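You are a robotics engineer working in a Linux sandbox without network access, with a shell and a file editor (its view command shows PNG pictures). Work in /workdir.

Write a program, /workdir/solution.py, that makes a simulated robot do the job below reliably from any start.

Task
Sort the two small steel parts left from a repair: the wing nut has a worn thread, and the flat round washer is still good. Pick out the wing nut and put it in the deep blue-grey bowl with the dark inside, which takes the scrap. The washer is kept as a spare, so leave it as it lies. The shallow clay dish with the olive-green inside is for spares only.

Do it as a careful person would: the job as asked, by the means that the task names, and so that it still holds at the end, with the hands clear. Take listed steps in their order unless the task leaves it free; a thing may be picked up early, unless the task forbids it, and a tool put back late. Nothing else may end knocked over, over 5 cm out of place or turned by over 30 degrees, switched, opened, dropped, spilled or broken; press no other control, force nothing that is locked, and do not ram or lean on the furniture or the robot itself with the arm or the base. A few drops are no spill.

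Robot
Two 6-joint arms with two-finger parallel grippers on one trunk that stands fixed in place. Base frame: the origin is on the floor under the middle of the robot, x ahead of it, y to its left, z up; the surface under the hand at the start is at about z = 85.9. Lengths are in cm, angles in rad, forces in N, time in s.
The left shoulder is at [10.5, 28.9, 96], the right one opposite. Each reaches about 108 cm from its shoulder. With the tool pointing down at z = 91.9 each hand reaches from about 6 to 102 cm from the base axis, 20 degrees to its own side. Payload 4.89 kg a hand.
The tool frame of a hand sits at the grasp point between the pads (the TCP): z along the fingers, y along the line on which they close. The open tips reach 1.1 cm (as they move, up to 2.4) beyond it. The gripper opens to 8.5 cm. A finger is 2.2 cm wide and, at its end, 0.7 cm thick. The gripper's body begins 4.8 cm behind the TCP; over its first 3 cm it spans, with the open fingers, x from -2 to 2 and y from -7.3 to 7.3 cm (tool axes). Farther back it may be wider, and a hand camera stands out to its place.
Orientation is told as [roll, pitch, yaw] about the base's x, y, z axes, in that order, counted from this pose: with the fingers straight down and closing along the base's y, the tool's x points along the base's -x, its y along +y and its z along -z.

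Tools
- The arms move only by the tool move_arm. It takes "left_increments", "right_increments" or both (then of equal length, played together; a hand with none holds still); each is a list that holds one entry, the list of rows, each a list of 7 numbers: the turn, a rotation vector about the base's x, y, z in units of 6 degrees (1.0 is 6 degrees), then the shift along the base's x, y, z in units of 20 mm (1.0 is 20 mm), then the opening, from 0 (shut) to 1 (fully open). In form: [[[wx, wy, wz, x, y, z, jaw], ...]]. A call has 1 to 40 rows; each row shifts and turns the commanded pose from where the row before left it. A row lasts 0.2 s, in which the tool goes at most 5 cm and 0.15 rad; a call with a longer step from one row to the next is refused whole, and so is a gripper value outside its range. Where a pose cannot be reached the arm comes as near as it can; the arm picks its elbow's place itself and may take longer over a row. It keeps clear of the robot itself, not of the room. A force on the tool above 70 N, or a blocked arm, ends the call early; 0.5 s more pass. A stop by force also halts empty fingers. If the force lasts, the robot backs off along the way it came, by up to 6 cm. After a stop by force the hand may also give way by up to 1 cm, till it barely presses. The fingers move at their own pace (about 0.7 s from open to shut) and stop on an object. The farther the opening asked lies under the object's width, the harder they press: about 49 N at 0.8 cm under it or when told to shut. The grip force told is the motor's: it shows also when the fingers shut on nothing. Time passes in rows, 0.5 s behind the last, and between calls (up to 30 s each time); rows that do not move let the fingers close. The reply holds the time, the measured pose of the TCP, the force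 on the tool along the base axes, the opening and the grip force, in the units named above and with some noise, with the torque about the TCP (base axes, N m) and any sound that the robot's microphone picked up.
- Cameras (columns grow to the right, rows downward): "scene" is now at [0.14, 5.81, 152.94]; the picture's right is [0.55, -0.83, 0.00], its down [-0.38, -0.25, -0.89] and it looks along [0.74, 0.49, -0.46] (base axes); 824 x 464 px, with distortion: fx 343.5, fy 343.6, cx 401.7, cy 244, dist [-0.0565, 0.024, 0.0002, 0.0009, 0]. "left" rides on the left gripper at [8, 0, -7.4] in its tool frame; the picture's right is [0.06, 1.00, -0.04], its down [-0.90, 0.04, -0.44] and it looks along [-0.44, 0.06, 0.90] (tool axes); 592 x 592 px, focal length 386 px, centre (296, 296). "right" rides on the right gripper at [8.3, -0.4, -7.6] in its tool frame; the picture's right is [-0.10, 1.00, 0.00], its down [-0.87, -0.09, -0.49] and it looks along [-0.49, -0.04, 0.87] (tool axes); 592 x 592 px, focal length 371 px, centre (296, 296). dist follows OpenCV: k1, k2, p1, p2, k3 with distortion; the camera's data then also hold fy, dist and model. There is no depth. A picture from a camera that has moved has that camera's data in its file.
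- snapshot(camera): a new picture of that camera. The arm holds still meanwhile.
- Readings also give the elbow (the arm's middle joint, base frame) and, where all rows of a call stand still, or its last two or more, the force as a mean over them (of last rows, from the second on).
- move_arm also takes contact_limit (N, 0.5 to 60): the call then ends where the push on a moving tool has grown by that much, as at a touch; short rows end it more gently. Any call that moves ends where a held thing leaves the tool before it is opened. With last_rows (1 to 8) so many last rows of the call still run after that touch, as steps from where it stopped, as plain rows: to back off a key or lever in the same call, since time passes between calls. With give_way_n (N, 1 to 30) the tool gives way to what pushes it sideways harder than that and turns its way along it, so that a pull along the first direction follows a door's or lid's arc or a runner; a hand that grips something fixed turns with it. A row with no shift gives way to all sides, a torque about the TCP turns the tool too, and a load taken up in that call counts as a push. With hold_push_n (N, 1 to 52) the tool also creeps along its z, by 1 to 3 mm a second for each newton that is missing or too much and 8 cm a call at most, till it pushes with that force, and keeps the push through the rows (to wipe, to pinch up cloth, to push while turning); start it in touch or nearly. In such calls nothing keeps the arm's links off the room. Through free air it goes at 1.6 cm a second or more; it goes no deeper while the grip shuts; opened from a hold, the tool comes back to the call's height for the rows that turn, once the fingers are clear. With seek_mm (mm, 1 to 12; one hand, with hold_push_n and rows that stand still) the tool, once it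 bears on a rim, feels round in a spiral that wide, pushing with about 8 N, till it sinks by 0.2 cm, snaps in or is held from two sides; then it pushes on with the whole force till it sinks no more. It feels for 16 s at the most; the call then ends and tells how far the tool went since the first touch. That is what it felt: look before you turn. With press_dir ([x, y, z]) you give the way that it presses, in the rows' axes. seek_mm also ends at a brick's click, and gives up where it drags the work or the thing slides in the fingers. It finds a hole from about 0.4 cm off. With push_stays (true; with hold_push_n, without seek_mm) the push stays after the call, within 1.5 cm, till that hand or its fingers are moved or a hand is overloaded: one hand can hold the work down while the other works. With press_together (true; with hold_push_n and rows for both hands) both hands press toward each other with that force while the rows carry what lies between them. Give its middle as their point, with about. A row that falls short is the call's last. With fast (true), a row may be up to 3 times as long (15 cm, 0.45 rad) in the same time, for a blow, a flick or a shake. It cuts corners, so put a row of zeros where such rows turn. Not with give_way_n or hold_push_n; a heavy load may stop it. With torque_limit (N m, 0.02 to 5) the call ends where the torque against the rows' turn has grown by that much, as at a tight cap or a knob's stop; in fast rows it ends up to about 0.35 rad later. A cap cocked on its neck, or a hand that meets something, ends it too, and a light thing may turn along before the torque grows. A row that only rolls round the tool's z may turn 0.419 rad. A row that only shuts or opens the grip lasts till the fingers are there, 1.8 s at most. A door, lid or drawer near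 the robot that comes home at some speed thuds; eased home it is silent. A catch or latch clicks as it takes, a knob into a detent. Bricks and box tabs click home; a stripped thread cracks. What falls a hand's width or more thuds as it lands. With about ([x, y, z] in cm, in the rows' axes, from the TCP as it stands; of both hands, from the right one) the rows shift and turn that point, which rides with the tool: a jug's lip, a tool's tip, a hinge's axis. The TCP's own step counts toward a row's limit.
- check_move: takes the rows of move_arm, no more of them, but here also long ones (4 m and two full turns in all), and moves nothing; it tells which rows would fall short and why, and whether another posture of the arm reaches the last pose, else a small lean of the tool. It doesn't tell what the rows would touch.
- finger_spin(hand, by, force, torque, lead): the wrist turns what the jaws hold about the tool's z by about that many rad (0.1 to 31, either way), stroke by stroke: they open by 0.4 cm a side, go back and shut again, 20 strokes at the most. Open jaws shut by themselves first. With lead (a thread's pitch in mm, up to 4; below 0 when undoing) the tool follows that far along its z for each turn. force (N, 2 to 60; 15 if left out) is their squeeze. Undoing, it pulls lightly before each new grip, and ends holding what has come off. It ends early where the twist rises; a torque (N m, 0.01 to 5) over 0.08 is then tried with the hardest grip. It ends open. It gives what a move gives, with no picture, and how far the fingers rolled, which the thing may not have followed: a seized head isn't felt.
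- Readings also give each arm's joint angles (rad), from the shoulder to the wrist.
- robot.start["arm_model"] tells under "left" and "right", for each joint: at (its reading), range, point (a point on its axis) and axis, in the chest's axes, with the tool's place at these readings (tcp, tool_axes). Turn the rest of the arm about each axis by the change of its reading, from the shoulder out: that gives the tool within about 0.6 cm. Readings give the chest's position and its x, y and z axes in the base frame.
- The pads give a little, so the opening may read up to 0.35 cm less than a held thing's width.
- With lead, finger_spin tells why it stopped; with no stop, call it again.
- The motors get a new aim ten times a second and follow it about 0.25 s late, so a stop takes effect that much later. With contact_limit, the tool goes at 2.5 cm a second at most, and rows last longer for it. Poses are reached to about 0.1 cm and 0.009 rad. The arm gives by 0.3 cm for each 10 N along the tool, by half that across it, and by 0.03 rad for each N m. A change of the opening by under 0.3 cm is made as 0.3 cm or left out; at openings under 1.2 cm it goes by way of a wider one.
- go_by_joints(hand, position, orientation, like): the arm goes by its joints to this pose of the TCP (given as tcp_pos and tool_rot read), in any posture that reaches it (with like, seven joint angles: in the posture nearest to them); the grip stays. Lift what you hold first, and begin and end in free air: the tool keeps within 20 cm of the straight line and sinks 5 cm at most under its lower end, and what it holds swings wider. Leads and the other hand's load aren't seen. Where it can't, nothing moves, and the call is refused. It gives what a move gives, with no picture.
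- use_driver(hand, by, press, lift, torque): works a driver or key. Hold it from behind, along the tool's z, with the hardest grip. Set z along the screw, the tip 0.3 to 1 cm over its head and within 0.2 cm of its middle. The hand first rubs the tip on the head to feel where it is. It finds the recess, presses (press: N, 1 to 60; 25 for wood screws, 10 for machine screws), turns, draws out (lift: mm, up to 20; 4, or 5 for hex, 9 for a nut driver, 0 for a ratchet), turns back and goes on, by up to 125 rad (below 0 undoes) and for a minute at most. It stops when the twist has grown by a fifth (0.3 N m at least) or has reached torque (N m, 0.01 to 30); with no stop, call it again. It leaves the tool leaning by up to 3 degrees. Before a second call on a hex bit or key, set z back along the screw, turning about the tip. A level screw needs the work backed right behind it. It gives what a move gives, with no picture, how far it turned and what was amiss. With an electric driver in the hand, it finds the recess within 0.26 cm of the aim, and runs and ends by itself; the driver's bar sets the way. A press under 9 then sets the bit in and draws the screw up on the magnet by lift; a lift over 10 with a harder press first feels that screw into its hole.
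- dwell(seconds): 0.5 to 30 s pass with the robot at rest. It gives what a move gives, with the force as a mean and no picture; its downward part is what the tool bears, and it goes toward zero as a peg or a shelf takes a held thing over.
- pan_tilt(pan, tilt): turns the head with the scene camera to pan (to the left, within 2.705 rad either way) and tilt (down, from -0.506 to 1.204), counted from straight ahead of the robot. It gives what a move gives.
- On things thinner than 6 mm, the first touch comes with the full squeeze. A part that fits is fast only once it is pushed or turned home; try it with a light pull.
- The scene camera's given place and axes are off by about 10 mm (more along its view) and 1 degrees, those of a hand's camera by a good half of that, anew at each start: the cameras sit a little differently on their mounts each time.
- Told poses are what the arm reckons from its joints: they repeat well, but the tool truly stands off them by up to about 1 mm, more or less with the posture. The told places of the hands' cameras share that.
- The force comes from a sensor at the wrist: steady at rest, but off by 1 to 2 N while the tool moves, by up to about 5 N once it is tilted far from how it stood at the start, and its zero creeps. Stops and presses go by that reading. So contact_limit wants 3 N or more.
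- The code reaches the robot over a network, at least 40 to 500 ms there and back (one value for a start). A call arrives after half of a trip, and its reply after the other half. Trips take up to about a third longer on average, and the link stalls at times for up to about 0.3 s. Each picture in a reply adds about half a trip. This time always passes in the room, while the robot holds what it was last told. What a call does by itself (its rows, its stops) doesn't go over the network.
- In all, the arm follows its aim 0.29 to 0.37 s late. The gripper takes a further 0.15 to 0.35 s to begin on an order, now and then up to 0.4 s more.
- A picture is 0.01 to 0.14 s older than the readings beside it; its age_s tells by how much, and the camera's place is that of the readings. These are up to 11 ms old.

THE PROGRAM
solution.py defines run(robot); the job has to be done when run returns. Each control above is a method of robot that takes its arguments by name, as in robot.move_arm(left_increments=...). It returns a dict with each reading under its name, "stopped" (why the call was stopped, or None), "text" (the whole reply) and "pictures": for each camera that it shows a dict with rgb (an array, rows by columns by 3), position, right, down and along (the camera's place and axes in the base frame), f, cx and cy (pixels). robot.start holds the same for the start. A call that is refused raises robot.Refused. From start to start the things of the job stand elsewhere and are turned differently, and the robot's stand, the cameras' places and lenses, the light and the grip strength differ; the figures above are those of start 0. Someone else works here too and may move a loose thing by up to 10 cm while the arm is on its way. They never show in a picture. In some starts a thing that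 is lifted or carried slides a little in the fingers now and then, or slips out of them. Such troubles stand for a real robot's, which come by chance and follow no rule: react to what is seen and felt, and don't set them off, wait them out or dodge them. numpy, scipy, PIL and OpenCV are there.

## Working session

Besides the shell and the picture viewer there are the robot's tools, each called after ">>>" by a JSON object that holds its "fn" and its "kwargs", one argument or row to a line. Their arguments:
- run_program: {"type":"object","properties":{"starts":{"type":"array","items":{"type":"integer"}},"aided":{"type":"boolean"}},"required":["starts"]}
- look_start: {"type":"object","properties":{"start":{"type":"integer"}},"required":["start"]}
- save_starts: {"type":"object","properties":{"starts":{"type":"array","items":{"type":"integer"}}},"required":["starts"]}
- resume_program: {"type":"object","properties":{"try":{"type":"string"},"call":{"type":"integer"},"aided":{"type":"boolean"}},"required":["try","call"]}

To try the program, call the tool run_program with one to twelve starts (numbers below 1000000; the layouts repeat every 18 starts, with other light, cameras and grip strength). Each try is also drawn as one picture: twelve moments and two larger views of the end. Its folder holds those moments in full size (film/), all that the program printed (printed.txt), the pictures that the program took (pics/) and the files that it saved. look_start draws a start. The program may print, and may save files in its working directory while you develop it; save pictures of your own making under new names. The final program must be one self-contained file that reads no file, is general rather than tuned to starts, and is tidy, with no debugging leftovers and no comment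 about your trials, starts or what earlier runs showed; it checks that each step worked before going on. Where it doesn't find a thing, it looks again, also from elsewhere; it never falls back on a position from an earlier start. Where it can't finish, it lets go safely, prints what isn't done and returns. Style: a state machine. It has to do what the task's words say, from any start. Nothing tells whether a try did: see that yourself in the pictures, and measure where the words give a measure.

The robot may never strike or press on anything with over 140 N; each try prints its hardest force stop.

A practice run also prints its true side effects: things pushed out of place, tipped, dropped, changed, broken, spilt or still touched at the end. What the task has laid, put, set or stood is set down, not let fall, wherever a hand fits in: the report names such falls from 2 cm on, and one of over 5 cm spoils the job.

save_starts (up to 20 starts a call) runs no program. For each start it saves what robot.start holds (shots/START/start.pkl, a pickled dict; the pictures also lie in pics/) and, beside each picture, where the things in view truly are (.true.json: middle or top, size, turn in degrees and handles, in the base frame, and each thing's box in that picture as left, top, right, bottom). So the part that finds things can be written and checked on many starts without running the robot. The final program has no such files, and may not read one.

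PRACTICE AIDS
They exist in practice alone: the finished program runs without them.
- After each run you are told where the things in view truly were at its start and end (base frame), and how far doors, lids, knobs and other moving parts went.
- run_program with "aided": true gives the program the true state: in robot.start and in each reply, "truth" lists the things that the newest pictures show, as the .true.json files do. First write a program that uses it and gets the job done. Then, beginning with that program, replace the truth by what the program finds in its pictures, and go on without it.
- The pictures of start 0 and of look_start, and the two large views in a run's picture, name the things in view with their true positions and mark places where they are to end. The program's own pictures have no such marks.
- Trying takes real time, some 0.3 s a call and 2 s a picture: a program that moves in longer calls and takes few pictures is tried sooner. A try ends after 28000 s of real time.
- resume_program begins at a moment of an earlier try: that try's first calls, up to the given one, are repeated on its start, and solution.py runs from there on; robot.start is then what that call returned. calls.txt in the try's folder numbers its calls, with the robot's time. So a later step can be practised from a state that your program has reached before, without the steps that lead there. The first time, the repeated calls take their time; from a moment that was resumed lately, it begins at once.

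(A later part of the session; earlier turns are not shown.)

```bash
cd /workdir/dev && wc -l p*.py && cat build_see.sh && cat p0_head.py && cat p1_see.py
```

```text
  110 p0_head.py
  422 p1_see.py
  141 p2_move.py
  205 p3_plan.py
  305 p4_job.py
 1183 total
(cat p0_head.py; echo "DBG={}"; cat p1_see.py p2_move.py p3_plan.py p4_job.py) > see.py
"""Pick the wing nut out of the clay dish and set it down in the blue-grey bowl.

One hand does the job with its camera turned on top, so that the tool can lean
forward for reach while the camera looks down on the work. The program has four
parts: seeing, moving, planning, and the state machine that uses them.
Lengths are in cm and angles in rad, in the base frame unless said otherwise.
"""
from collections import Counter
from dataclasses import dataclass, replace
from enum import Enum, auto
from functools import lru_cache
from itertools import product

import cv2
import numpy as np
from scipy import ndimage
from scipy.optimize import least_squares
from scipy.spatial.transform import Rotation

DEG = np.pi / 180
UP = np.array([0.0, 0.0, 1.0])

FULL_OPENING = 8.5
PAD_HALF_WIDTH = 1.1
PAD_THICKNESS = 0.7
PAD_CORNER = 0.3
RELEASE_GAP = 1.5


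def turn(vector):
    return Rotation.from_rotvec(vector).as_matrix()


def unit(vector):
    return vector / np.linalg.norm(vector, axis=-1, keepdims=True)


def level(heading):
    """Horizontal unit vector(s) with the given heading(s)."""
    return np.stack([np.cos(heading), np.sin(heading), np.zeros_like(heading)], axis=-1)


def circle(count):
    return level(np.arange(count) * 2 * np.pi / count)


def at_height(point, z):
    return np.array([point[0], point[1], z])


def apart(a, b):
    """Horizontal distance(s)."""
    return np.linalg.norm((np.asarray(a) - b)[..., :2], axis=-1)


@dataclass(frozen=True)
class Pose:
    """A tool pose; the columns of axes are the tool's x, y and z."""
    position: np.ndarray
    axes: np.ndarray

    @classmethod
    def leaning(cls, position, heading, tilt):
        """Fingers tilted from straight down toward the heading, with the camera on that side."""
        x = np.cos(tilt) * level(heading) + np.sin(tilt) * UP
        z = np.sin(tilt) * level(heading) - np.cos(tilt) * UP
        return cls(position, np.column_stack([x, level(heading - 90 * DEG), z]))

    @property
    def tilt(self):
        return np.arccos(np.clip(-self.axes[2, 2], -1, 1))

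    def shifted(self, by):
        return Pose(self.position + by, self.axes)

    def to_base(self, points):
        return self.position + points @ self.axes.T

    def to_tool(self, points):
        return (points - self.position) @ self.axes


def tip_reach(opening):
    """How far the finger tips stand beyond the TCP; they swing on a link as they shut."""
    return np.sqrt(5.7 ** 2 - (opening / 2 - 0.55) ** 2) - 3.25


def finger_boxes(opening):
    """Pad, rib and links of both fingers, as ranges of x, y and z in the tool frame."""
    inner, tip = opening / 2, tip_reach(opening)
    boxes = [(PAD_HALF_WIDTH, PAD_THICKNESS, tip - 3.8, tip), (0.8, 1.4, tip - 4.2, tip - 1.0),
             (1.6, 3.1, tip - 6.0, tip - 4.2), (2.0, max(3.1, 5.4 - inner), -5.0, tip - 6.0)]
    return [((-half, half), (side * inner, side * (inner + thick)), (back, front))
            for half, thick, back, front in boxes for side in (-1, 1)]


@lru_cache(maxsize=None)
def hand_points(opening):
    """Points along the edges of the fingers, the gripper's body and the camera."""
    body = [((-2, 2), (-7.3, 7.3), (-7.8, -4.8)), ((-3.8, 3.8), (-4, 4), (-14, -7.8)),
            ((6, 10), (-2, 2), (-10.5, -6.5))]
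    edges = []
    for box in finger_boxes(opening) + body:
        for axis, (low, high) in enumerate(box):
            spans = list(box)
            spans[axis] = np.linspace(low, high, 4 + int(abs(high - low)))
            edges += product(*spans)
    return np.array(edges)


# ---------------------------------------------------------------- seeing

def sample(image, pixels):
    """Bilinear values of a one-channel image at (column, row) places; 0 outside."""
    return ndimage.map_coordinates(image, [pixels[..., 1], pixels[..., 0]], order=1)


class Grid:
    """A horizontal square raster: columns run along x, rows along y."""

    def __init__(self, centre, half, scale):
        self.centre, self.scale = np.asarray(centre, float), scale
        self.middle = int(np.ceil(half * scale))
        self.size = 2 * self.middle + 1

    def pixels(self, points):
        return (points[..., :2] - self.centre[:2]) * self.scale + self.middle

    def points(self, pixels=None):
        if pixels is None:
            pixels = np.dstack(np.meshgrid(np.arange(self.size), np.arange(self.size)))
        offset = (np.asarray(pixels, float) - self.middle) / self.scale
        return self.centre + np.concatenate([offset, np.zeros_like(offset[..., :1])], axis=-1)


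class Mount:
    """How a hand camera truly sits, against its told place and in its own axes."""

    def __init__(self):
        self.shift, self.twist, self.pivot = np.zeros(3), np.eye(3), np.zeros(3)


class View:
    """A picture of a hand camera, balanced so that the counter is white (1, 1, 1)."""

    def __init__(self, picture, mount, pose, opening):
        rgb = np.asarray(picture["rgb"], np.float32)
        weakest = rgb.min(axis=2)
        low, high = np.percentile(weakest, [65, 90])
        white = rgb[(weakest >= low) & (weakest <= high)].mean(axis=0)
        self.rgb = rgb / np.maximum(white, 1)
        self.told_axes = np.array([picture["right"], picture["down"], picture["along"]], float)
        self.told_eye = np.array(picture["position"], float)
        self.focal = picture["f"]
        self.middle = np.array([picture["cx"], picture["cy"]], float) - 0.5
        self.mount, self.pose, self.opening = mount, pose, opening

    @property
    def axes(self):
        return self.mount.twist.T @ self.told_axes

    @property
    def eye(self):
        mount = self.mount
        return self.told_eye + (mount.shift + mount.pivot - mount.twist @ mount.pivot) @ self.told_axes

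    def project(self, points):
        local = (points - self.eye) @ self.axes.T
        return self.middle + self.focal * local[..., :2] / np.maximum(local[..., 2:], 1e-3)

    def on_plane(self, pixels, z):
        rays = np.c_[(pixels - self.middle) / self.focal, np.ones(len(pixels))] @ self.axes
        return self.cast(self.eye + rays, z)

    def cast(self, points, z):
        """Where the sight lines through these points meet the plane at height z."""
        rays = points - self.eye
        return self.eye + rays * (z - self.eye[2]) / rays[..., 2:]

    def unhidden(self):
        """Mask of the pixels that the fingers leave free."""
        mask = np.ones(self.rgb.shape[:2], np.uint8)
        for box in finger_boxes(self.opening):
            corners = self.project(self.pose.to_base(np.array(list(product(*box)))))
            cv2.fillConvexPoly(mask, cv2.convexHull(np.int32(corners)), 0)
        return cv2.erode(mask, np.ones((11, 11)))

    def rectify(self, grid):
        """The picture laid onto the grid, and the mask of the cells that it shows."""
        pixels = np.float32(np.clip(self.project(grid.points()), -1e4, 1e4))
        spacing = self.focal / np.linalg.norm(grid.centre - self.eye) / grid.scale
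        smooth = cv2.GaussianBlur(self.rgb, (0, 0), max(0.5, 0.45 * spacing))
        top = cv2.remap(smooth, pixels, None, cv2.INTER_LINEAR, borderMode=cv2.BORDER_REPLICATE)
        return top, cv2.remap(self.unhidden(), pixels, None, cv2.INTER_NEAREST) > 0


def fit_mount_shift(views):
    """Shift the camera's mount until the open pads fall on their dark outline.

    Tells whether the pads stood out well enough from what lay behind them in the views.
    """
    inner, tip = FULL_OPENING / 2, tip_reach(FULL_OPENING)
    brow_x, brow_z = PAD_HALF_WIDTH - 0.22 * PAD_CORNER, tip - 0.37 * PAD_CORNER
    edge, outward = [], []
    for side, t in product((-1, 1), np.linspace(0, 1, 6)):
        edge += [(-PAD_HALF_WIDTH, side * inner, tip - 0.7 - 1.8 * t),
                 (1.2 * t - 0.6, side * inner, tip),
                 (brow_x, side * (inner + 0.15 + 0.4 * t), brow_z)]
        outward += [(0, -side, 0), (0, -side, 0), (0.78, 0, 0.63)]
    view = views[-1]
    edge, outward = view.pose.to_base(np.array(edge)), np.array(outward) @ view.pose.axes.T
    view.mount.twist = np.eye(3)
    brightest = cv2.GaussianBlur(np.max([v.rgb.mean(axis=2) for v in views], axis=0), (0, 0), 1)
    shift = np.zeros(3)
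    for step, count, probe in ((0.15, 13, 0.16), (0.05, 7, 0.07), (0.015, 7, 0.05)):
        trials = shift + step * np.array(list(product(range(-count, count + 1), repeat=3)))
        moved = edge - (trials @ view.axes)[:, None]
        outside = sample(brightest, view.project(moved + probe * outward))
        inside = sample(brightest, view.project(moved - probe * outward))
        contrast = np.sqrt(np.clip(outside - inside, 0, 1) * (inside > 0)).mean(axis=1)
        shift = trials[contrast.argmax()]
    DBG['pads'] = contrast.max()
    if contrast.max() < 0.45:
        return False
    view.mount.shift = view.mount.shift + shift
    view.mount.pivot = view.axes @ (edge.mean(axis=0) - view.eye)
    return True


@dataclass(frozen=True)
class Ware:
    """A kind of round vessel; its proportions are in radii of the rim's inner edge."""
    rim_tint: tuple
    is_inside: object
    height: float
    depth: float
    floor_radius: float


def is_olive(r, g, b):
    return (g - b > 0.1 * (g + b) + 0.01) & (np.abs(r - g) < 0.14 * (r + g))


def is_dark(r, g, b):
    return (r + g + b < 0.75) & (b - r < 0.012)


DISH = Ware((1, -1, 0), is_olive, height=0.46, depth=0.37, floor_radius=0.72)
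BOWL = Ware((-1, 0, 1), is_dark, height=0.76, depth=0.68, floor_radius=0.66)


@dataclass
class Sighting:
    """Pixels round a rim in one view."""
    view: View
    pixels: np.ndarray

    def circle_at(self, z):
        points = self.view.on_plane(self.pixels, z)
        return points.mean(axis=0), apart(points, points.mean(axis=0)).mean()


def rim_tint(top, ware):
    return top @ np.float32(ware.rim_tint) / (top.mean(axis=2) + 0.25)


def fit_circle(points):
    centre = np.linalg.lstsq(np.c_[2 * points, np.ones(len(points))], (points ** 2).sum(axis=1), rcond=None)[0][:2]
    return centre, np.linalg.norm(points - centre, axis=1).mean()


def trace_rim(view, ware, centre, radius):
    """Fit a circle to the edge where the inside's colour changes to the rim's."""
    spokes = circle(120)
    for band in (0.16, 0.05):
        grid = Grid(centre, 1.25 * radius, 90 / radius)
        top, shown = view.rectify(grid)
        radii = radius * np.arange(1 - band, 1 + band, 0.002)
        probes = centre + spokes[:, None] * radii[:, None]
        tint = cv2.GaussianBlur(rim_tint(top, ware), (0, 0), 1)
        lead = 0.015 * radius * spokes[:, None]
        rise = sample(tint, grid.pixels(probes + lead)) - sample(tint, grid.pixels(probes - lead))
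        rise *= sample(np.float32(shown), grid.pixels(probes + lead)) > 0.99
        points = probes[np.arange(len(spokes)), rise.argmax(axis=1), :2][rise.max(axis=1) > 0.03]
        kept = points
        for tolerance in (0.08, 0.05, 0.03, 0.02, 0.02):
            if len(kept) < 0.4 * len(spokes):
                return None
            middle, radius = fit_circle(kept)
            kept = points[np.abs(np.linalg.norm(points - middle, axis=1) / radius - 1) < tolerance]
        centre = at_height(middle, centre[2])
    return Sighting(view, view.project(centre + radius * circle(12)))


def find_rim(view, ware, near, within, radii):
    """Search about a point for a disc of the ware's inside colour ringed by its rim colour."""
    grid = Grid(near, within + 1.3 * radii[1], 4)
    top, shown = view.rectify(grid)
    inside = np.float32(ware.is_inside(*cv2.split(cv2.GaussianBlur(top, (0, 0), 1))) & shown)
    tint = rim_tint(top, ware)
    ridge = cv2.morphologyEx(tint, cv2.MORPH_TOPHAT, np.ones((15, 15)))
    rim = cv2.dilate(np.float32((tint > 0.04) & (ridge > 0.06) & shown), np.ones((3, 3)))
    found = []
    for radius in np.arange(radii[0], radii[1], 1 / grid.scale):
        stencil = Grid(np.zeros(3), 1.3 * radius, grid.scale)
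        out = apart(stencil.points(), 0) / radius

        def share(mask, low, high):
            kernel = np.float32((out >= low) & (out < high))
            return cv2.filter2D(mask, -1, kernel / kernel.sum(), borderType=cv2.BORDER_CONSTANT)

        score = (share(inside, 0, 0.92) - 0.5 * share(inside, 1.1, 1.3)) * share(rim, 1.0, 1.05)
        _, best, _, pixel = cv2.minMaxLoc(score)
        found.append((best, radius, pixel))
    best, radius, pixel = max(found)
    DBG['rim'] = best
    return trace_rim(view, ware, grid.points(pixel), radius) if best > 0.3 else None


@dataclass
class Vessel:
    ware: Ware
    centre: np.ndarray
    radius: float

    @classmethod
    def triangulated(cls, ware, sightings):
        """Fit the rim, and with it the camera's twist, to several views; None if they disagree."""
        mount = sightings[0].view.mount

        def misfit(guess):
            centre, radius, twist = guess[:3], guess[3], guess[4:]
            mount.twist = turn(twist)
            angles = [(apart(s.view.on_plane(s.pixels, centre[2]), centre) - radius)
                      / np.linalg.norm(s.view.eye - centre) for s in sightings]
            return np.concatenate(angles + [0.1 * twist])

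        before = mount.twist
        centre, radius = sightings[-1].circle_at(sightings[-1].view.eye[2] - 20)
        fit = least_squares(misfit, np.r_[centre, radius, 0, 0, 0])
        DBG['tri'] = np.abs(fit.fun).mean()
        if np.abs(fit.fun).mean() > 0.004 or not 4 < fit.x[3] < 11:
            mount.twist = before
            return None
        mount.twist = turn(fit.x[4:])
        return cls(ware, fit.x[:3], fit.x[3])

    @classmethod
    def standing(cls, ware, sighting, counter):
        """From one sighting of a vessel that stands on a counter of known height."""
        drop = sighting.view.eye[2] - counter
        radius = 1 / (1 / sighting.circle_at(counter)[1] + ware.height / drop)
        return cls(ware, *sighting.circle_at(counter + ware.height * radius))

    @property
    def foot(self):
        return self.centre[2] - self.ware.height * self.radius

    @property
    def floor(self):
        return self.centre - self.ware.depth * self.radius * UP

    @property
    def outer_radius(self):
        return 1.09 * self.radius

    def holds(self, points):
        return apart(points, self.centre) < (self.ware.floor_radius + 0.08) * self.radius

    def surface(self, points, margin):
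        """Height of the vessel's highest part within the margin round each point, or 0."""
        out = apart(points, self.centre)
        wall = np.interp(out + margin, [self.ware.floor_radius * self.radius, self.radius],
                         [self.floor[2], self.centre[2]])
        return np.where(out < self.outer_radius + margin, wall, 0)

    def shadow(self, view, grid):
        """Mask of the grid's cells on which the vessel lies in a view."""
        foot = at_height(self.centre, self.foot) + (self.ware.floor_radius + 0.1) * self.radius * circle(32)
        outline = view.cast(np.vstack([self.centre + self.outer_radius * circle(32), foot]), grid.centre[2])
        mask = np.zeros((grid.size, grid.size), np.uint8)
        return cv2.fillConvexPoly(mask, cv2.convexHull(np.int32(np.round(grid.pixels(outline)))), 1)


PART_LEVEL = 0.7
# How a wing nut can rest: on its base, on its side, on its wing tips, or along one wing.
NUT_RESTS = {"base": np.eye(3), "side": turn([90 * DEG, 0, 0]),
             "tips": turn([112 * DEG, 0, 0]), "wing": turn([0, 48 * DEG, 0])}
WING_OUTLINE = [(0.19, 0.16), (0.44, 0.58), (0.5, 0.83), (0.475, 0.96), (0.42, 1.0), (0.36, 0.95), (0.16, 0.45)]


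@dataclass(frozen=True)
class Nut:
    """A wing nut; place is the point of the supporting surface under its hub."""
    place: np.ndarray
    rest: str
    yaw: float
    span: float
    tallness: float = 0.53
    score: float = 0.0

    def parts(self):
        """Point sets: both wings, the hub's base and top, and the bore's two mouths."""
        wings = [np.array([(side * x, y, z) for x, z in WING_OUTLINE for y in (-0.04, 0.04)]) for side in (-1, 1)]
        rings = [r * circle(16) + z * UP for r, z in ((0.205, 0), (0.165, 0.45), (0.09, 0), (0.09, 0.45))]
        pose = turn(self.yaw * UP) @ NUT_RESTS[self.rest] * self.span * np.array([1, 1, self.tallness])
        parts = [(part - 0.22 * UP) @ pose.T for part in wings + rings]
        lowest = min(part[:, 2].min() for part in parts)
        return [part + self.place - lowest * UP for part in parts]

    def faces(self, eye):
        """Convex point sets with a grey value each, in the order in which to paint them."""
        wing_a, wing_b, base, top, base_bore, top_bore = self.parts()
        top_shows = (eye - self.place) @ (top - base).mean(axis=0) > 0
        end, bore = (top, top_bore) if top_shows else (base, base_bore)
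        wings = [(wing_a, 250), (wing_b, 250)]
        hub = [(np.vstack([base, top]), 130), (end, 190), (bore, 0)]
        return hub + wings if self.rest in ("base", "wing") else wings + hub


@dataclass(frozen=True)
class Washer:
    place: np.ndarray
    radius: float
    score: float = 0.0
    thickness: float = 0.3

    def faces(self, eye):
        top = self.place + self.thickness * UP
        return [(top + self.radius * circle(32), 250), (top + 0.5 * self.radius * circle(32), 0)]


def edge_field(image, shown=None, least=0.002):
    """Edge directions as double-angle vectors, of length near 1 wherever an edge is clear.

    Steel mirrors its surroundings, so neither an edge's sign nor its strength is used.
    """
    image = cv2.GaussianBlur(np.float32(image), (0, 0), 0.7)
    gx, gy = (np.atleast_3d(cv2.Scharr(image, -1, *order, scale=1 / 32)) for order in ((1, 0), (0, 1)))
    xx, yy, xy = (gx * gx).mean(axis=2), (gy * gy).mean(axis=2), (gx * gy).mean(axis=2)
    shown = np.ones(xx.shape, bool) if shown is None else shown
    grain = np.sqrt(np.median((xx + yy)[shown])) if shown.any() else 0
    return np.float32(np.dstack([xx - yy, 2 * xy]) * (shown / (xx + yy + (3 * grain + least) ** 2))[..., None])


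def edges_seen(view, grid, washer=None):
    """The edge field of a view on a grid, less the edges of the fingers and of the washer."""
    top, shown = view.rectify(grid)
    field = edge_field(np.sqrt(top + 0.05), shown)
    if washer is not None:
        centre = view.cast(washer.place + washer.thickness * UP, grid.centre[2])
        x, y, _ = np.moveaxis(grid.points() - centre, 2, 0)
        radial = (field * level(2 * np.arctan2(y, x))[..., :2]).sum(axis=2)
        field[(np.hypot(x, y) < washer.radius + 0.3) & (radial > 0.3 * np.linalg.norm(field, axis=2))] = 0
    return field


class Matcher:
    """Slides the drawn outline of a small part over a round patch of a view."""
    PART_REACH = 3.4

    def __init__(self, view, near, within, scale, washer=None):
        self.view = view
        self.places = Grid(near, within, scale)
        self.allowed = apart(self.places.points(), near) <= within
        self.stencil = Grid(near + PART_LEVEL * UP, self.PART_REACH, scale)
        half = (self.places.middle + self.stencil.middle - 0.5) / scale
        self.field = edges_seen(view, Grid(self.stencil.centre, half, scale), washer)

    def locate(self, part):
        """The part at its best place in the patch, with the share of its outline found there."""
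        drawing = np.zeros((self.stencil.size, self.stencil.size), np.uint8)
        for points, grey in replace(part, place=self.places.centre).faces(self.view.eye):
            pixels = self.stencil.pixels(self.view.cast(points, self.stencil.centre[2]))
            cv2.fillConvexPoly(drawing, cv2.convexHull(np.int32(np.round(16 * pixels))), grey, cv2.LINE_8, 4)
        outline = edge_field(drawing / 255, least=0.08)
        scores = cv2.matchTemplate(self.field, outline, cv2.TM_CCORR) * self.allowed
        _, best, _, pixel = cv2.minMaxLoc(scores)
        return replace(part, place=self.places.points(pixel),
                       score=best / (np.linalg.norm(outline, axis=2).sum() + 1))


def best_of(parts):
    return max(parts, key=lambda part: part.score, default=None)


def find_washer(view, dish):
    matcher = Matcher(view, dish.floor, dish.ware.floor_radius * dish.radius, 14)
    washer = best_of(matcher.locate(Washer(dish.floor, radius)) for radius in np.arange(0.9, 1.6, 0.05))
    return washer if washer.score > 0.45 else None


def match_nut(view, near, span, washer):
    """The best match, however poor, of a wing nut on the surface close to a point."""
    coarse = Matcher(view, near, 1.8, 14, washer)
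    matches = []
    for rest in NUT_RESTS:
        yaws = np.arange(0, 180 if rest == "base" else 360, 7.5) * DEG
        nut = best_of(coarse.locate(Nut(near, rest, yaw, k * span)) for yaw in yaws for k in (0.95, 1.05))
        fine = Matcher(view, nut.place, 0.5, 20, washer)
        for step in (3 * DEG, 1.5 * DEG):
            nut = best_of(fine.locate(replace(nut, yaw=nut.yaw + k * step)) for k in range(-2, 3))
            nut = best_of(fine.locate(replace(nut, span=k * span)) for k in np.arange(0.88, 1.16, 0.03))
            nut = best_of(fine.locate(replace(nut, tallness=k)) for k in (0.48, 0.53, 0.58))
        matches.append(nut)
    DBG['nuts'] = matches
    return best_of(matches)


def busy_spots(view, near, within, washer, allowed, count):
    """Places where edges of many directions meet, the busiest first. Long edges cancel out."""
    grid = Grid(near + PART_LEVEL * UP, within + 2, 12)
    field = edges_seen(view, grid, washer)
    strength = cv2.GaussianBlur(np.linalg.norm(field, axis=2), (0, 0), 0.3 * grid.scale)
    agreement = np.linalg.norm(cv2.GaussianBlur(field, (0, 0), 0.3 * grid.scale), axis=2)
    points = grid.points()
    busy = cv2.GaussianBlur(strength - agreement, (0, 0), 0.6 * grid.scale)
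    busy *= (apart(points, near) < within) & allowed(grid)
    spots = []
    while len(spots) < count and busy.max() > 0:
        spots.append(grid.points(cv2.minMaxLoc(busy)[3]))
        DBG.setdefault('busy', []).append(busy.max())
        busy[apart(points, spots[-1]) < 2.2] = 0
    return spots


def is_bare(top):
    """Where a rectified picture shows the counter: light and without colour."""
    weakest, strongest = top.min(axis=2), top.max(axis=2)
    return (weakest > 0.3) & (strongest - weakest < 0.25 * strongest)
```

```bash
cd /workdir/dev && cat p2_move.py && cat p3_plan.py
```

```text
# ---------------------------------------------------------------- moving

class Setback(Exception):
    """A step did not end as planned."""


class Arm:
    """One arm: its reach, its moves and its camera."""
    TOOL_DOWN = np.diag([-1.0, 1.0, -1.0])
    MOST_ROWS, MOST_TURN = 40, 0.13

    def __init__(self, robot, side):
        self.robot, self.side, self.reading = robot, side, robot.start
        self.sign = 1 if side == "left" else -1
        self.mount = Mount()
        self.asked_opening = FULL_OPENING
        self.home = self.pose
        model = robot.start["arm_model"][side]
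        point, axis = np.array(model["point"]), np.array(model["axis"])
        wrist = point[5] + axis[5] * ((point[6] - point[5]) @ axis[5])
        self.shoulder = point[0] + robot.start["chest position"]
        self.offset = (wrist - point[0]) @ axis[1]
        self.length = np.linalg.norm(np.cross(np.diff(point[[1, 3, 4]], axis=0), axis[1]), axis=1).sum()
        self.wrist_length = np.linalg.norm(wrist - point[5])
        self.tool_length = np.linalg.norm(wrist - model["tcp"])
        self.most_roll = np.abs(model["range"][6]).min() - 0.05

    @property
    def pose(self):
        angles = self.reading[self.side + "_tool_rot"]
        return Pose(np.array(self.reading[self.side + "_tcp_pos"], float),
                    Rotation.from_euler("xyz", angles).as_matrix() @ self.TOOL_DOWN)

    @property
    def opening(self):
        return float(np.clip(self.reading[self.side + "_grip_width"], 0, FULL_OPENING))

    @property
    def holding(self):
        return self.asked_opening == 0 and self.opening > 0.15

    def wrist_frame(self, position, pointing):
        """The wrist's centre, the normal of the arm's plane and the wrist link's direction."""
        wrist = position - self.tool_length * pointing
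        x, y, _ = wrist - self.shoulder
        normal = level(np.arctan2(y, x) + np.arccos(np.clip(self.offset / np.hypot(x, y), -1, 1)))
        return wrist, normal, unit(np.cross(pointing, normal))

    def roll(self, pose):
        """The last joint's angle at a pose, up to its sign."""
        link = self.wrist_frame(pose.position, pose.axes[:, 2])[2]
        return np.arctan2(link @ pose.axes[:, 1], -link @ pose.axes[:, 0])

    def reaches(self, pose, spare=0.0):
        wrist, normal, link = self.wrist_frame(pose.position, pose.axes[:, 2])
        stretch = np.linalg.norm(wrist - self.wrist_length * link - self.offset * normal - self.shoulder)
        return stretch < self.length - 0.3 - spare and abs(self.roll(pose)) < self.most_roll - 0.1 * spare

    def wrist_points(self, pose):
        """Points round the lower side of the wrist's housings and of the forearm's end."""
        wrist, normal, link = self.wrist_frame(pose.position, pose.axes[:, 2])
        knuckle = wrist - self.wrist_length * link
        centres = np.array([wrist, knuckle - 3 * link, knuckle - 1.1 * self.offset * normal])
        shell = 4.8 * np.vstack([circle(6), -UP])
        return (centres[:, None] + shell).reshape(-1, 3)

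    def between(self, start, goal, pace):
        """Poses on a straight line, one per row; the last joint never passes its stop."""
        first, last = self.roll(start), self.roll(goal)
        count = int(np.linalg.norm(goal.position - start.position) / pace) + 1
        while True:
            poses = []
            for share in np.arange(1, count + 1) / count:
                position = start.position + share * (goal.position - start.position)
                z = unit((1 - share) * start.axes[:, 2] + share * goal.axes[:, 2])
                x = turn(-z * (first + share * (last - first))) @ -self.wrist_frame(position, z)[2]
                poses.append(Pose(position, np.column_stack([x, np.cross(z, x), z])))
            sharpest = np.linalg.norm(self.turns([start] + poses), axis=1).max()
            if sharpest <= self.MOST_TURN:
                return poses
            count = int(count * sharpest / self.MOST_TURN) + 1

    @staticmethod
    def turns(poses):
        return Rotation.from_matrix([b.axes @ a.axes.T for a, b in zip(poses, poses[1:])]).as_rotvec()

    def path(self, waypoints, pace):
        poses = [self.pose]
        for goal in waypoints:
            poses += self.between(poses[-1], goal, pace)
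        return poses

    def play(self, steps, **options):
        """Send rows of turn and shift; returns why the robot stopped early, or None."""
        rows = np.c_[steps, np.full(len(steps), self.asked_opening / FULL_OPENING)]
        for first in range(0, len(rows), self.MOST_ROWS):
            options[self.side + "_increments"] = [rows[first:first + self.MOST_ROWS].tolist()]
            self.reading = self.robot.move_arm(**options)
            if self.reading["stopped"]:
                return self.reading["stopped"]
        return None

    def follow(self, waypoints, pace, **options):
        poses = self.path(waypoints, pace)
        poses.append(poses[-1])
        shifts = np.diff([pose.position for pose in poses], axis=0)
        return self.play(np.c_[self.turns(poses) / (6 * DEG), shifts / 2], **options)

    def go(self, *waypoints, pace=3.0):
        """Move through free air, and make sure of having arrived."""
        for remaining in (waypoints, waypoints[-1:]):
            stopped = self.follow(remaining, pace)
            if stopped:
                raise Setback(stopped)
            miss = np.linalg.norm(self.pose.position - waypoints[-1].position)
            if miss < 0.4:
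                return
        raise Setback(f"the {self.side} hand stayed {miss:.1f} cm short of its goal")

    def feel_down(self, goal, tolerance):
        """Sink gently to a pose; returns how far above it a touch ended the move.

        A touch that comes earlier than the tolerance counts only if it repeats.
        """
        gap = np.inf
        for _ in range(4):
            stopped = self.follow([goal], 0.25, contact_limit=4)
            before, gap = gap, self.pose.position[2] - goal.position[2]
            if not stopped or gap < tolerance or before - gap < 0.2:
                break
        return gap

    def grip(self, opening):
        self.asked_opening = min(opening, FULL_OPENING)
        self.play(np.zeros((3, 6)))

    def look(self):
        picture = self.robot.snapshot(camera=self.side)["pictures"][self.side]
        return View(picture, self.mount, self.pose, self.opening)


# ---------------------------------------------------------------- planning

class Worktop:
    """What has been seen of the counter and of the things on it."""
    CLUTTER_HEIGHT, CLUTTER_BERTH = 24.0, 8.0

    def __init__(self, dish, bowl):
        self.dish, self.bowl, self.washer = dish, bowl, None
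        self.chart = self.room = None

    @property
    def height(self):
        return self.dish.foot

    @property
    def nut_span(self):
        return 0.57 * self.dish.radius

    def chart_clutter(self, views):
        """Map how far each place is from anything that no view showed as counter, dish or bowl."""
        self.chart = Grid(at_height((self.dish.centre + self.bowl.centre) / 2, self.height), 50, 2)
        seen = np.zeros((self.chart.size, self.chart.size), bool)
        bare = np.zeros_like(seen)
        for view in views:
            top, shown = view.rectify(self.chart)
            for vessel in (self.dish, self.bowl):
                shown &= cv2.dilate(vessel.shadow(view, self.chart), np.ones((7, 7))) == 0
            seen |= shown
            bare |= shown & is_bare(top)
        clutter = ndimage.binary_opening(seen & ~bare, np.ones((4, 4)))
        self.room = ndimage.distance_transform_edt(~clutter) / self.chart.scale

    def room_at(self, points):
        column, row = np.moveaxis(self.chart.pixels(points), -1, 0)
        return ndimage.map_coordinates(self.room, [row, column], order=1, mode="nearest")

    def crowding(self, points):
        """From 0 when all points keep well away from the clutter, to 1 when one is over it."""
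        near = np.clip(1 - self.room_at(points) / self.CLUTTER_BERTH, 0, 1) ** 2
        low = np.clip((self.height + self.CLUTTER_HEIGHT - points[:, 2]) / 8, 0, 1)
        return (near * low).max()

    def surface(self, points, margin=0.0):
        return np.maximum(self.height, np.maximum(self.dish.surface(points, margin),
                                                  self.bowl.surface(points, margin)))

    def clearance(self, points, margin):
        """Least height of the points over what lies within the margin round them."""
        surface = self.surface(points, margin)
        if self.washer is not None:
            over = apart(points, self.washer.place) < self.washer.radius + margin
            surface = np.maximum(surface, over * (self.washer.place[2] + self.washer.thickness + 0.1))
        return (points[:, 2] - surface).min()

    def ground(self, point):
        """The point on which a small part at this place would rest."""
        floors = [vessel.floor[2] for vessel in (self.dish, self.bowl) if vessel.holds(point)]
        return at_height(point, max(floors, default=self.height))

    def nuts_in(self, view, near, within, count):
        """Matches of the wing nut in the dish, in the bowl or on the bare counter, the best first."""
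        def allowed(grid):
            points = grid.points()
            outside = self.room_at(points) > 1
            inside = np.zeros_like(outside)
            for vessel in (self.dish, self.bowl):
                outside &= vessel.shadow(view, grid) == 0
                through_mouth = apart(view.cast(points, vessel.centre[2]), vessel.centre) < vessel.radius
                inside |= vessel.holds(points) & through_mouth
            return outside | inside

        spots = busy_spots(view, near, within, self.washer, allowed, count)
        nuts = [match_nut(view, self.ground(spot), self.nut_span, self.washer) for spot in spots]
        return sorted(nuts, key=lambda nut: -nut.score)


def cheapest(options, surcharge):
    """The best plan among (cost, plan) pairs; surcharge is added lazily, and is inf for a bad plan."""
    best, least = None, np.inf
    for cost, plan in sorted(options, key=lambda option: option[0]):
        if cost >= least:
            break
        cost += surcharge(plan)
        if cost < least:
            best, least = plan, cost
    DBG['cost'] = least
    return best


@dataclass(frozen=True)
class Grasp:
    pose: Pose
    opening: float


class Planner:
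    """Chooses poses and routes that an arm reaches and that keep it off the other things."""
    HEADINGS = np.arange(-180, 180, 5) * DEG
    TILTS = np.arange(3, 48, 4) * DEG
    HOVER = 3.2
    SPARE_REACH = 0.5

    def __init__(self, arm, worktop):
        self.arm, self.worktop = arm, worktop

    def body(self, pose, opening, load=()):
        tool = np.vstack([hand_points(round(opening, 1)), np.reshape(load, (-1, 3))])
        return np.vstack([pose.to_base(tool), self.arm.wrist_points(pose)])

    def surcharge(self, pose, opening, margin, clearance, headroom):
        """Cost of standing at a pose from which the hand can still rise by the headroom."""
        if not all(self.arm.reaches(pose.shifted(rise * UP), self.SPARE_REACH) for rise in (headroom, 0)):
            return np.inf
        body = self.body(pose, opening)
        return 6 * self.worktop.crowding(body) if self.worktop.clearance(body, margin) > clearance else np.inf

    def leans(self, position):
        """Headings and tilts that nearly reach a place, with a cost for the wrist's turn."""
        roll = self.arm.roll(self.arm.pose)
        for heading, tilt in product(self.HEADINGS, self.TILTS):
            pose = Pose.leaning(position, heading, tilt)
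            if self.arm.reaches(pose, spare=-6):
                yield 0.3 * abs(self.arm.roll(pose) - roll), heading, tilt

    def lookout(self, target, height, tilt_wanted, aside=0.0):
        """A pose at some height over a target from which the camera has it in plain view."""
        options = []
        for cost, heading, tilt in self.leans(target + height * UP - 0.3 * height * level(0.0)):
            back = 3 + max(0, height * np.tan(tilt - 20 * DEG) - 1)
            for side in (0, -2.5, 2.5):
                position = target + height * UP - back * level(heading) + (aside + side) * level(heading + 90 * DEG)
                options.append((cost + ((tilt - tilt_wanted) / (12 * DEG)) ** 2 + 0.1 * abs(side),
                                Pose.leaning(position, heading, tilt)))
        return cheapest(options, lambda pose: self.surcharge(pose, FULL_OPENING, 1.5, 1.5, 0))

    def grasps(self, nut):
        """Ways to take the nut, with their costs: best across its wings, low, and with room to spare."""
        points = np.vstack(nut.parts()) - nut.place
        upright = nut.rest == "base"
        for cost, heading, tilt in self.leans(nut.place + 6 * UP):
            ahead, across = level(heading), level(heading + 90 * DEG)
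            skew = np.arcsin(abs(np.sin(heading - nut.yaw)))
            cost += 8 * np.sin(skew) ** 2 + (((tilt - 20 * DEG) if upright else tilt) / (28 * DEG)) ** 2
            widths = points @ across
            middle = nut.place + across * (widths.max() + widths.min()) / 2
            if skew > 60 * DEG:
                middle = middle + ahead * (points[[widths.argmin(), widths.argmax()]] @ ahead).mean()
            # The pads' lowest corner goes a little short of the nut, so that their faces bite on it.
            corner = Pose.leaning(np.zeros(3), heading, tilt).to_base(np.array([-PAD_HALF_WIDTH, 0, tip_reach(1.2)]))
            bite = (min(0.5 / np.tan(tilt), 2 * PAD_HALF_WIDTH) - 0.5 * np.tan(tilt)) / 2
            pose = Pose.leaning(middle - bite * ahead - corner, heading, tilt)
            for gap, rise, slide in product((0.8, 0.5, 0.25), (0.08, 0.42), (0, -0.4, 0.4, -1, 1)):
                yield (cost + 3 * (0.8 - gap) ** 2 + 6 * rise + 4 * slide ** 2,
                       Grasp(pose.shifted(rise * UP + slide * ahead), np.ptp(widths) + 2 * gap))

    def grasp(self, nut):
        return cheapest(self.grasps(nut), lambda grasp: self.surcharge(grasp.pose, grasp.opening, 0.25, 0, self.HOVER))

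    def set_down(self, load, opening):
        """The pose at which the load (points in the tool frame) rests in the middle of the bowl."""
        bowl, options = self.worktop.bowl, []
        tips = np.vstack([load, hand_points(round(self.arm.opening, 1))])
        for cost, heading, tilt in self.leans(bowl.centre + 4 * UP):
            pose = Pose.leaning(np.zeros(3), heading, tilt)
            foot = at_height(pose.to_base(load).mean(axis=0), pose.to_base(tips)[:, 2].min())
            for slide in (0, -1.2, 1.2):
                options.append((cost + ((tilt - self.arm.pose.tilt) / (20 * DEG)) ** 2 + 0.5 * abs(slide),
                                pose.shifted(bowl.floor - foot + slide * level(heading))))
        headroom = self.rim_headroom
        return cheapest(options, lambda pose: self.surcharge(pose, opening, 0.8, -0.3, headroom))

    @property
    def rim_headroom(self):
        """The rise that takes a hand from the bowl's floor to clear of its rim."""
        bowl = self.worktop.bowl
        return bowl.centre[2] - bowl.floor[2] + 1.5

    def route(self, goal, opening, load=()):
        """Waypoints to a goal: straight if that is free, else higher up or nearer to the robot."""
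        start, over_rim = self.arm.pose, self.worktop.bowl.centre[2] + 4.2
        routes = [[goal]]
        for z, first, second in product((over_rim, over_rim + 4), (0, 4, 9, 14), (0, 4, 9)):
            routes.append([pose.shifted([-back, 0, max(0, z - pose.position[2])])
                           for pose, back in ((start, first), (goal, second))] + [goal])

        def length(route):
            return np.linalg.norm(np.diff([pose.position for pose in [start] + route], axis=0), axis=1).sum()

        def clearance(pose):
            return self.worktop.clearance(self.body(pose, opening, load), 0.2)

        wanted = min(1.0, clearance(start) - 0.1, clearance(goal) - 0.1)

        def surcharge(route):
            poses = self.arm.path(route, 1.0)[1:]
            if not all(self.arm.reaches(pose) and clearance(pose) > wanted for pose in poses):
                return np.inf
            bodies = [self.body(pose, opening, load) for pose in poses]
            tight = sum(self.worktop.clearance(body, 1.5) < 1.0 for body in bodies)
            crowding = [self.worktop.crowding(body) for body in bodies]
            return 3 * tight + 30 * max(crowding) + 30 * np.mean(crowding)

        return cheapest([(length(route), route) for route in routes], surcharge)
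```

```bash
cd /workdir/dev && cat p4_job.py
```

```text
# ---------------------------------------------------------------- the job

class State(Enum):
    SURVEY = auto()
    CHANGE_HANDS = auto()
    MEASURE = auto()
    INSPECT = auto()
    SEARCH = auto()
    APPROACH = auto()
    GRASP = auto()
    CARRY = auto()
    SET_DOWN = auto()
    VERIFY = auto()
    RECOVER = auto()
    FINISH = auto()
    GIVE_UP = auto()
    END = auto()


class Job:
    """The state machine. Each state is a method that returns the next state."""
    MOST_VISITS = 14
    # Side and heading of the hand for the first looks, counted toward its own side.
    STATIONS = ((10, 5 * DEG), (0, 15 * DEG), (14, 35 * DEG), (-2, -15 * DEG), (8, -25 * DEG), (16, 55 * DEG))
    STATION_X, STATION_TILT = 52.0, 55 * DEG
    PARKING_X, PARKING_Y = 38.0, 30.0
    LIKELY, CERTAIN = 0.26, 0.33

    def __init__(self, robot):
        self.robot = robot
        self.arm, self.other = Arm(robot, "left"), Arm(robot, "right")
        self.worktop = self.planner = None
        self.views, self.sightings = [], []
        self.nut = self.plan = self.load = self.resting = self.unconfirmed = None
        self.lead, self.leads, self.places_to_search, self.dismissed = None, [], [], []
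        self.released = False
        self.visits = Counter()
        self.trouble = ""

    def run(self):
        state = State.SURVEY
        while state is not State.END:
            self.visits[state] += 1
            if self.visits[state] > self.MOST_VISITS:
                state = self.fail(f"the step {state.name} did not succeed. {self.trouble}")
            try:
                state = getattr(self, state.name.lower())()
            except (Setback, self.robot.Refused) as setback:
                print(f"{state.name}: {setback}")
                self.trouble = str(setback)
                state = State.END if state in (State.FINISH, State.GIVE_UP) else State.RECOVER

    def fail(self, reason):
        self.trouble = reason
        return State.GIVE_UP

    def travel(self, goal, opening=None):
        """Go to a pose by a free route; an empty hand takes the given opening where there is room."""
        arm, load = self.arm, self.load if self.arm.holding else ()
        if opening is not None and opening < arm.opening:
            arm.grip(opening)
        route = None if goal is None else self.planner.route(goal, arm.opening, load)
        if route is None:
            raise Setback("the hand has no free way to where it is needed")
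        arm.go(*route, pace=2.0 if arm.holding else 2.5)
        if opening is not None and opening > arm.asked_opening:
            arm.grip(opening)

    def look_at(self, target, height, tilt, aside=0.0):
        self.travel(self.planner.lookout(target, height, tilt, aside), None if self.arm.holding else FULL_OPENING)
        return self.arm.look()

    def track(self, view, vessel, within=13):
        """Update a vessel's place from a view; tells whether the view shows it."""
        sighting = find_rim(view, vessel.ware, vessel.centre, within, (vessel.radius - 0.3, vessel.radius + 0.3))
        if sighting is None:
            return False
        centre, radius = sighting.circle_at(vessel.centre[2])
        if abs(radius / vessel.radius - 1) > 0.07:
            return False
        vessel.centre = centre
        return True

    def update(self, view):
        """Take note of where the view shows the dish, the bowl and the washer now."""
        worktop = self.worktop
        self.track(view, worktop.bowl)
        if self.track(view, worktop.dish):
            worktop.washer = find_washer(view, worktop.dish) or worktop.washer

    def start_search(self, around):
        dish, bowl = self.worktop.dish.floor, self.worktop.bowl.floor
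        middle = (dish + bowl) / 2
        places = [around, dish, bowl, middle] + [middle + [-16, y, 0] for y in (0, -18, 12)]
        self.places_to_search = [self.worktop.ground(place) for place in places]
        self.leads, self.dismissed = [], []
        return State.SEARCH

    def survey(self):
        """From high up, find the dish in two views, which gives the counter's height, and the bowl."""
        arm, other = self.arm, self.other
        other.go(Pose(np.array([self.PARKING_X, other.sign * self.PARKING_Y, other.home.position[2]]), other.home.axes))
        height = arm.home.position[2]
        ahead = np.array([self.STATION_X + 30, 0, height - 28])
        arm.asked_opening = FULL_OPENING
        self.views, self.sightings = [], []
        for side, heading in self.STATIONS:
            station = np.array([self.STATION_X, arm.sign * side, height])
            arm.go(Pose.leaning(station, arm.sign * heading, self.STATION_TILT))
            self.views.append(arm.look())
            sighting = find_rim(self.views[-1], DISH, ahead, 45, (4, 10))
            self.sightings += [sighting] if sighting else []
            if len(self.sightings) < 2:
                continue
            dish = Vessel.triangulated(DISH, self.sightings)
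            if dish is None:
                self.sightings = self.sightings[-1:]
                continue
            sighting = find_rim(self.views[-1], BOWL, dish.centre + 3 * UP, 45, (0.9 * dish.radius, 1.4 * dish.radius))
            if sighting is not None:
                self.worktop = Worktop(dish, Vessel.standing(BOWL, sighting, dish.foot))
                self.worktop.chart_clutter(self.views)
                self.planner = Planner(arm, self.worktop)
                self.bowl_sighting = sighting
                better = self.stretch(other) < self.stretch(arm) - 2
                return State.CHANGE_HANDS if better and not self.visits[State.CHANGE_HANDS] else State.MEASURE
        return self.fail("the dish and the bowl were not both found")

    def stretch(self, arm):
        return max(apart(vessel.centre, arm.shoulder) for vessel in (self.worktop.dish, self.worktop.bowl))

    def change_hands(self):
        self.withdraw()
        self.arm, self.other, self.planner = self.other, self.arm, None
        return State.SURVEY

    def withdraw(self):
        """Draw the hand back and up, to the free front of the counter."""
        pose = self.arm.pose
        if self.planner is not None and pose.position[2] < self.worktop.height + 20:
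            self.travel(self.views[0].pose)

    def measure(self):
        """Come closer to the dish, and fit the camera's mount and the dish's height."""
        worktop = self.worktop
        fitted = False
        for height, tilt, aside in ((16, 45 * DEG, 0), (9, 28 * DEG, 0), (13, 40 * DEG, -4), (13, 40 * DEG, 4)):
            dish = worktop.dish
            self.views.append(self.look_at(dish.floor, height, tilt, aside))
            fitted = fitted or fit_mount_shift(self.views)
            sighting = find_rim(self.views[-1], DISH, dish.centre, 13, (0.8 * dish.radius, 1.2 * dish.radius))
            if sighting is None:
                continue
            self.sightings.append(sighting)
            dish = Vessel.triangulated(DISH, self.sightings) if fitted else worktop.dish
            if dish is None:
                self.sightings = [sighting]
                worktop.dish.centre = sighting.circle_at(worktop.dish.centre[2])[0]
                continue
            worktop.dish, worktop.bowl = dish, Vessel.standing(BOWL, self.bowl_sighting, dish.foot)
            worktop.chart_clutter(self.views)
            if fitted and height < 16 and len(self.sightings) > 2:
                self.lead = dish.floor if self.nut is None else worktop.ground(self.nut.place)
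                return State.INSPECT
        raise Setback("the dish could not be measured from close by")

    def inspect(self):
        """Look closely at the place where the nut should be, and find how it lies."""
        worktop = self.worktop
        for aside in (0, 4):
            view = self.look_at(self.lead, 9 if worktop.dish.holds(self.lead) else 11, 28 * DEG, aside)
            self.update(view)
            nut = best_of(worktop.nuts_in(view, self.lead, 6, 3))
            if nut is not None and nut.score > self.CERTAIN:
                self.nut = nut
                return State.FINISH if worktop.bowl.holds(nut.place) else State.APPROACH
        if not self.places_to_search and not self.dismissed:
            self.start_search(self.lead)
        self.dismissed.append(self.lead)
        return State.SEARCH

    def search(self):
        """Look over the dish, the bowl and the counter for anything like the nut."""
        while not self.leads and self.places_to_search:
            place = self.places_to_search.pop(0)
            view = self.look_at(place, 15, 32 * DEG)
            self.update(view)
            self.leads = [nut.place for nut in self.worktop.nuts_in(view, place, 20, 6) if nut.score > self.LIKELY
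                          and all(apart(nut.place, spot) > 1.5 for spot in self.dismissed)][:2]
        if self.leads:
            self.lead = self.leads.pop(0)
            return State.INSPECT
        if self.released:
            return self.fail("the wing nut was let go on the bowl's floor, but could not be seen afterwards")
        return self.fail("the wing nut was not found")

    def approach(self):
        """Bring the fingers just over the nut, and see that it is still there."""
        self.plan = self.planner.grasp(self.nut)
        if self.plan is None:
            if self.visits[State.CHANGE_HANDS] < 2:
                return State.CHANGE_HANDS
            return self.fail("the wing nut lies where neither hand can take it")
        self.travel(self.plan.pose.shifted(Planner.HOVER * UP), self.plan.opening)
        seen = match_nut(self.arm.look(), self.nut.place, self.worktop.nut_span, self.worktop.washer)
        still_there = seen.score > self.LIKELY and apart(seen.place, self.nut.place) < 0.4
        found_twice = self.unconfirmed is not None and apart(self.unconfirmed, self.nut.place) < 0.4
        self.lead = self.unconfirmed = self.nut.place
        return State.GRASP if still_there or found_twice else State.INSPECT

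    def grasp(self):
        arm, goal = self.arm, self.plan.pose
        gap = arm.feel_down(goal, 0.3)
        if gap > 0.45:
            raise Setback(f"the fingers met something {gap:.1f} cm above the grasp")
        if arm.reading["stopped"]:
            arm.go(arm.pose.shifted(0.15 * UP))
        arm.grip(0)
        if not arm.holding:
            raise Setback("the fingers shut on nothing")
        self.load = arm.pose.to_tool(np.vstack(self.nut.parts()))
        self.released, self.places_to_search, self.dismissed = False, [], []
        arm.go(goal.shifted(Planner.HOVER * UP), pace=1.0)
        return State.CARRY

    def check_grip(self):
        if not self.arm.holding:
            raise Setback("the wing nut slipped out of the fingers")

    def carry(self):
        """Bring the nut over the bowl, and see that the bowl is still under it."""
        arm, bowl = self.arm, self.worktop.bowl
        self.check_grip()
        self.resting = self.planner.set_down(self.load, arm.opening + RELEASE_GAP)
        if self.resting is None:
            return self.fail("the hand cannot reach into the bowl")
        self.travel(self.resting.shifted(self.planner.rim_headroom * UP))
        self.check_grip()
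        expected = bowl.centre
        if self.track(arm.look(), bowl):
            if apart(bowl.centre, expected) > 0.6:
                return State.CARRY
            self.resting = self.resting.shifted(bowl.centre - expected)
            return State.SET_DOWN
        for aside in (0, -8, 8):
            if self.track(self.look_at(bowl.floor, 17, 45 * DEG, aside), bowl, within=25):
                return State.CARRY
        return self.fail("the bowl was not found again")

    def set_down(self):
        """Lower the nut until it touches the bowl's floor, let go, and rise."""
        arm = self.arm
        gap = arm.feel_down(self.resting.shifted(-0.4 * UP), 0.9)
        if gap > 2.5:
            raise Setback(f"the hand met something {gap:.1f} cm above the bowl's floor")
        self.check_grip()
        held = arm.opening
        arm.grip(held + RELEASE_GAP)
        if arm.opening < held + RELEASE_GAP / 2:
            raise Setback("the fingers did not open")
        self.released = True
        arm.go(self.resting.shifted(self.planner.rim_headroom * UP), pace=1.5)
        return State.VERIFY

    def verify(self):
        self.lead = self.worktop.bowl.floor
        return State.INSPECT

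    def recover(self):
        """After a setback: ease the hand up, then go on from what it holds and what is known."""
        arm = self.arm
        arm.grip(arm.asked_opening)
        if self.planner is None or self.lead is None:
            self.withdraw()
            return State.SURVEY
        where = arm.pose.position
        if not arm.holding and arm.opening < 2:
            arm.grip(2)
        rise = self.worktop.bowl.centre[2] + 4 - where[2]
        while rise > 0.5 and not arm.reaches(arm.pose.shifted(rise * UP)):
            rise -= 0.5
        if rise > 0.5:
            arm.go(arm.pose.shifted(rise * UP), pace=1.0)
        return State.CARRY if arm.holding else self.start_search(where)

    def finish(self):
        print("The wing nut is in the bowl." if self.released else "The wing nut slipped and fell into the bowl.")
        self.withdraw()
        return State.END

    def give_up(self):
        """Put back what the hand holds, clear the work, and say what is left."""
        print(f"Not done: the wing nut is not known to be in the bowl, because {self.trouble}")
        arm = self.arm
        if arm.holding:
            self.travel(self.plan.pose.shifted(Planner.HOVER * UP))
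            arm.feel_down(self.plan.pose, 0.5)
            arm.grip(self.plan.opening)
            arm.go(self.plan.pose.shifted(Planner.HOVER * UP), pace=1.0)
        self.withdraw()
        return State.END


def run(robot):
    Job(robot).run()
```

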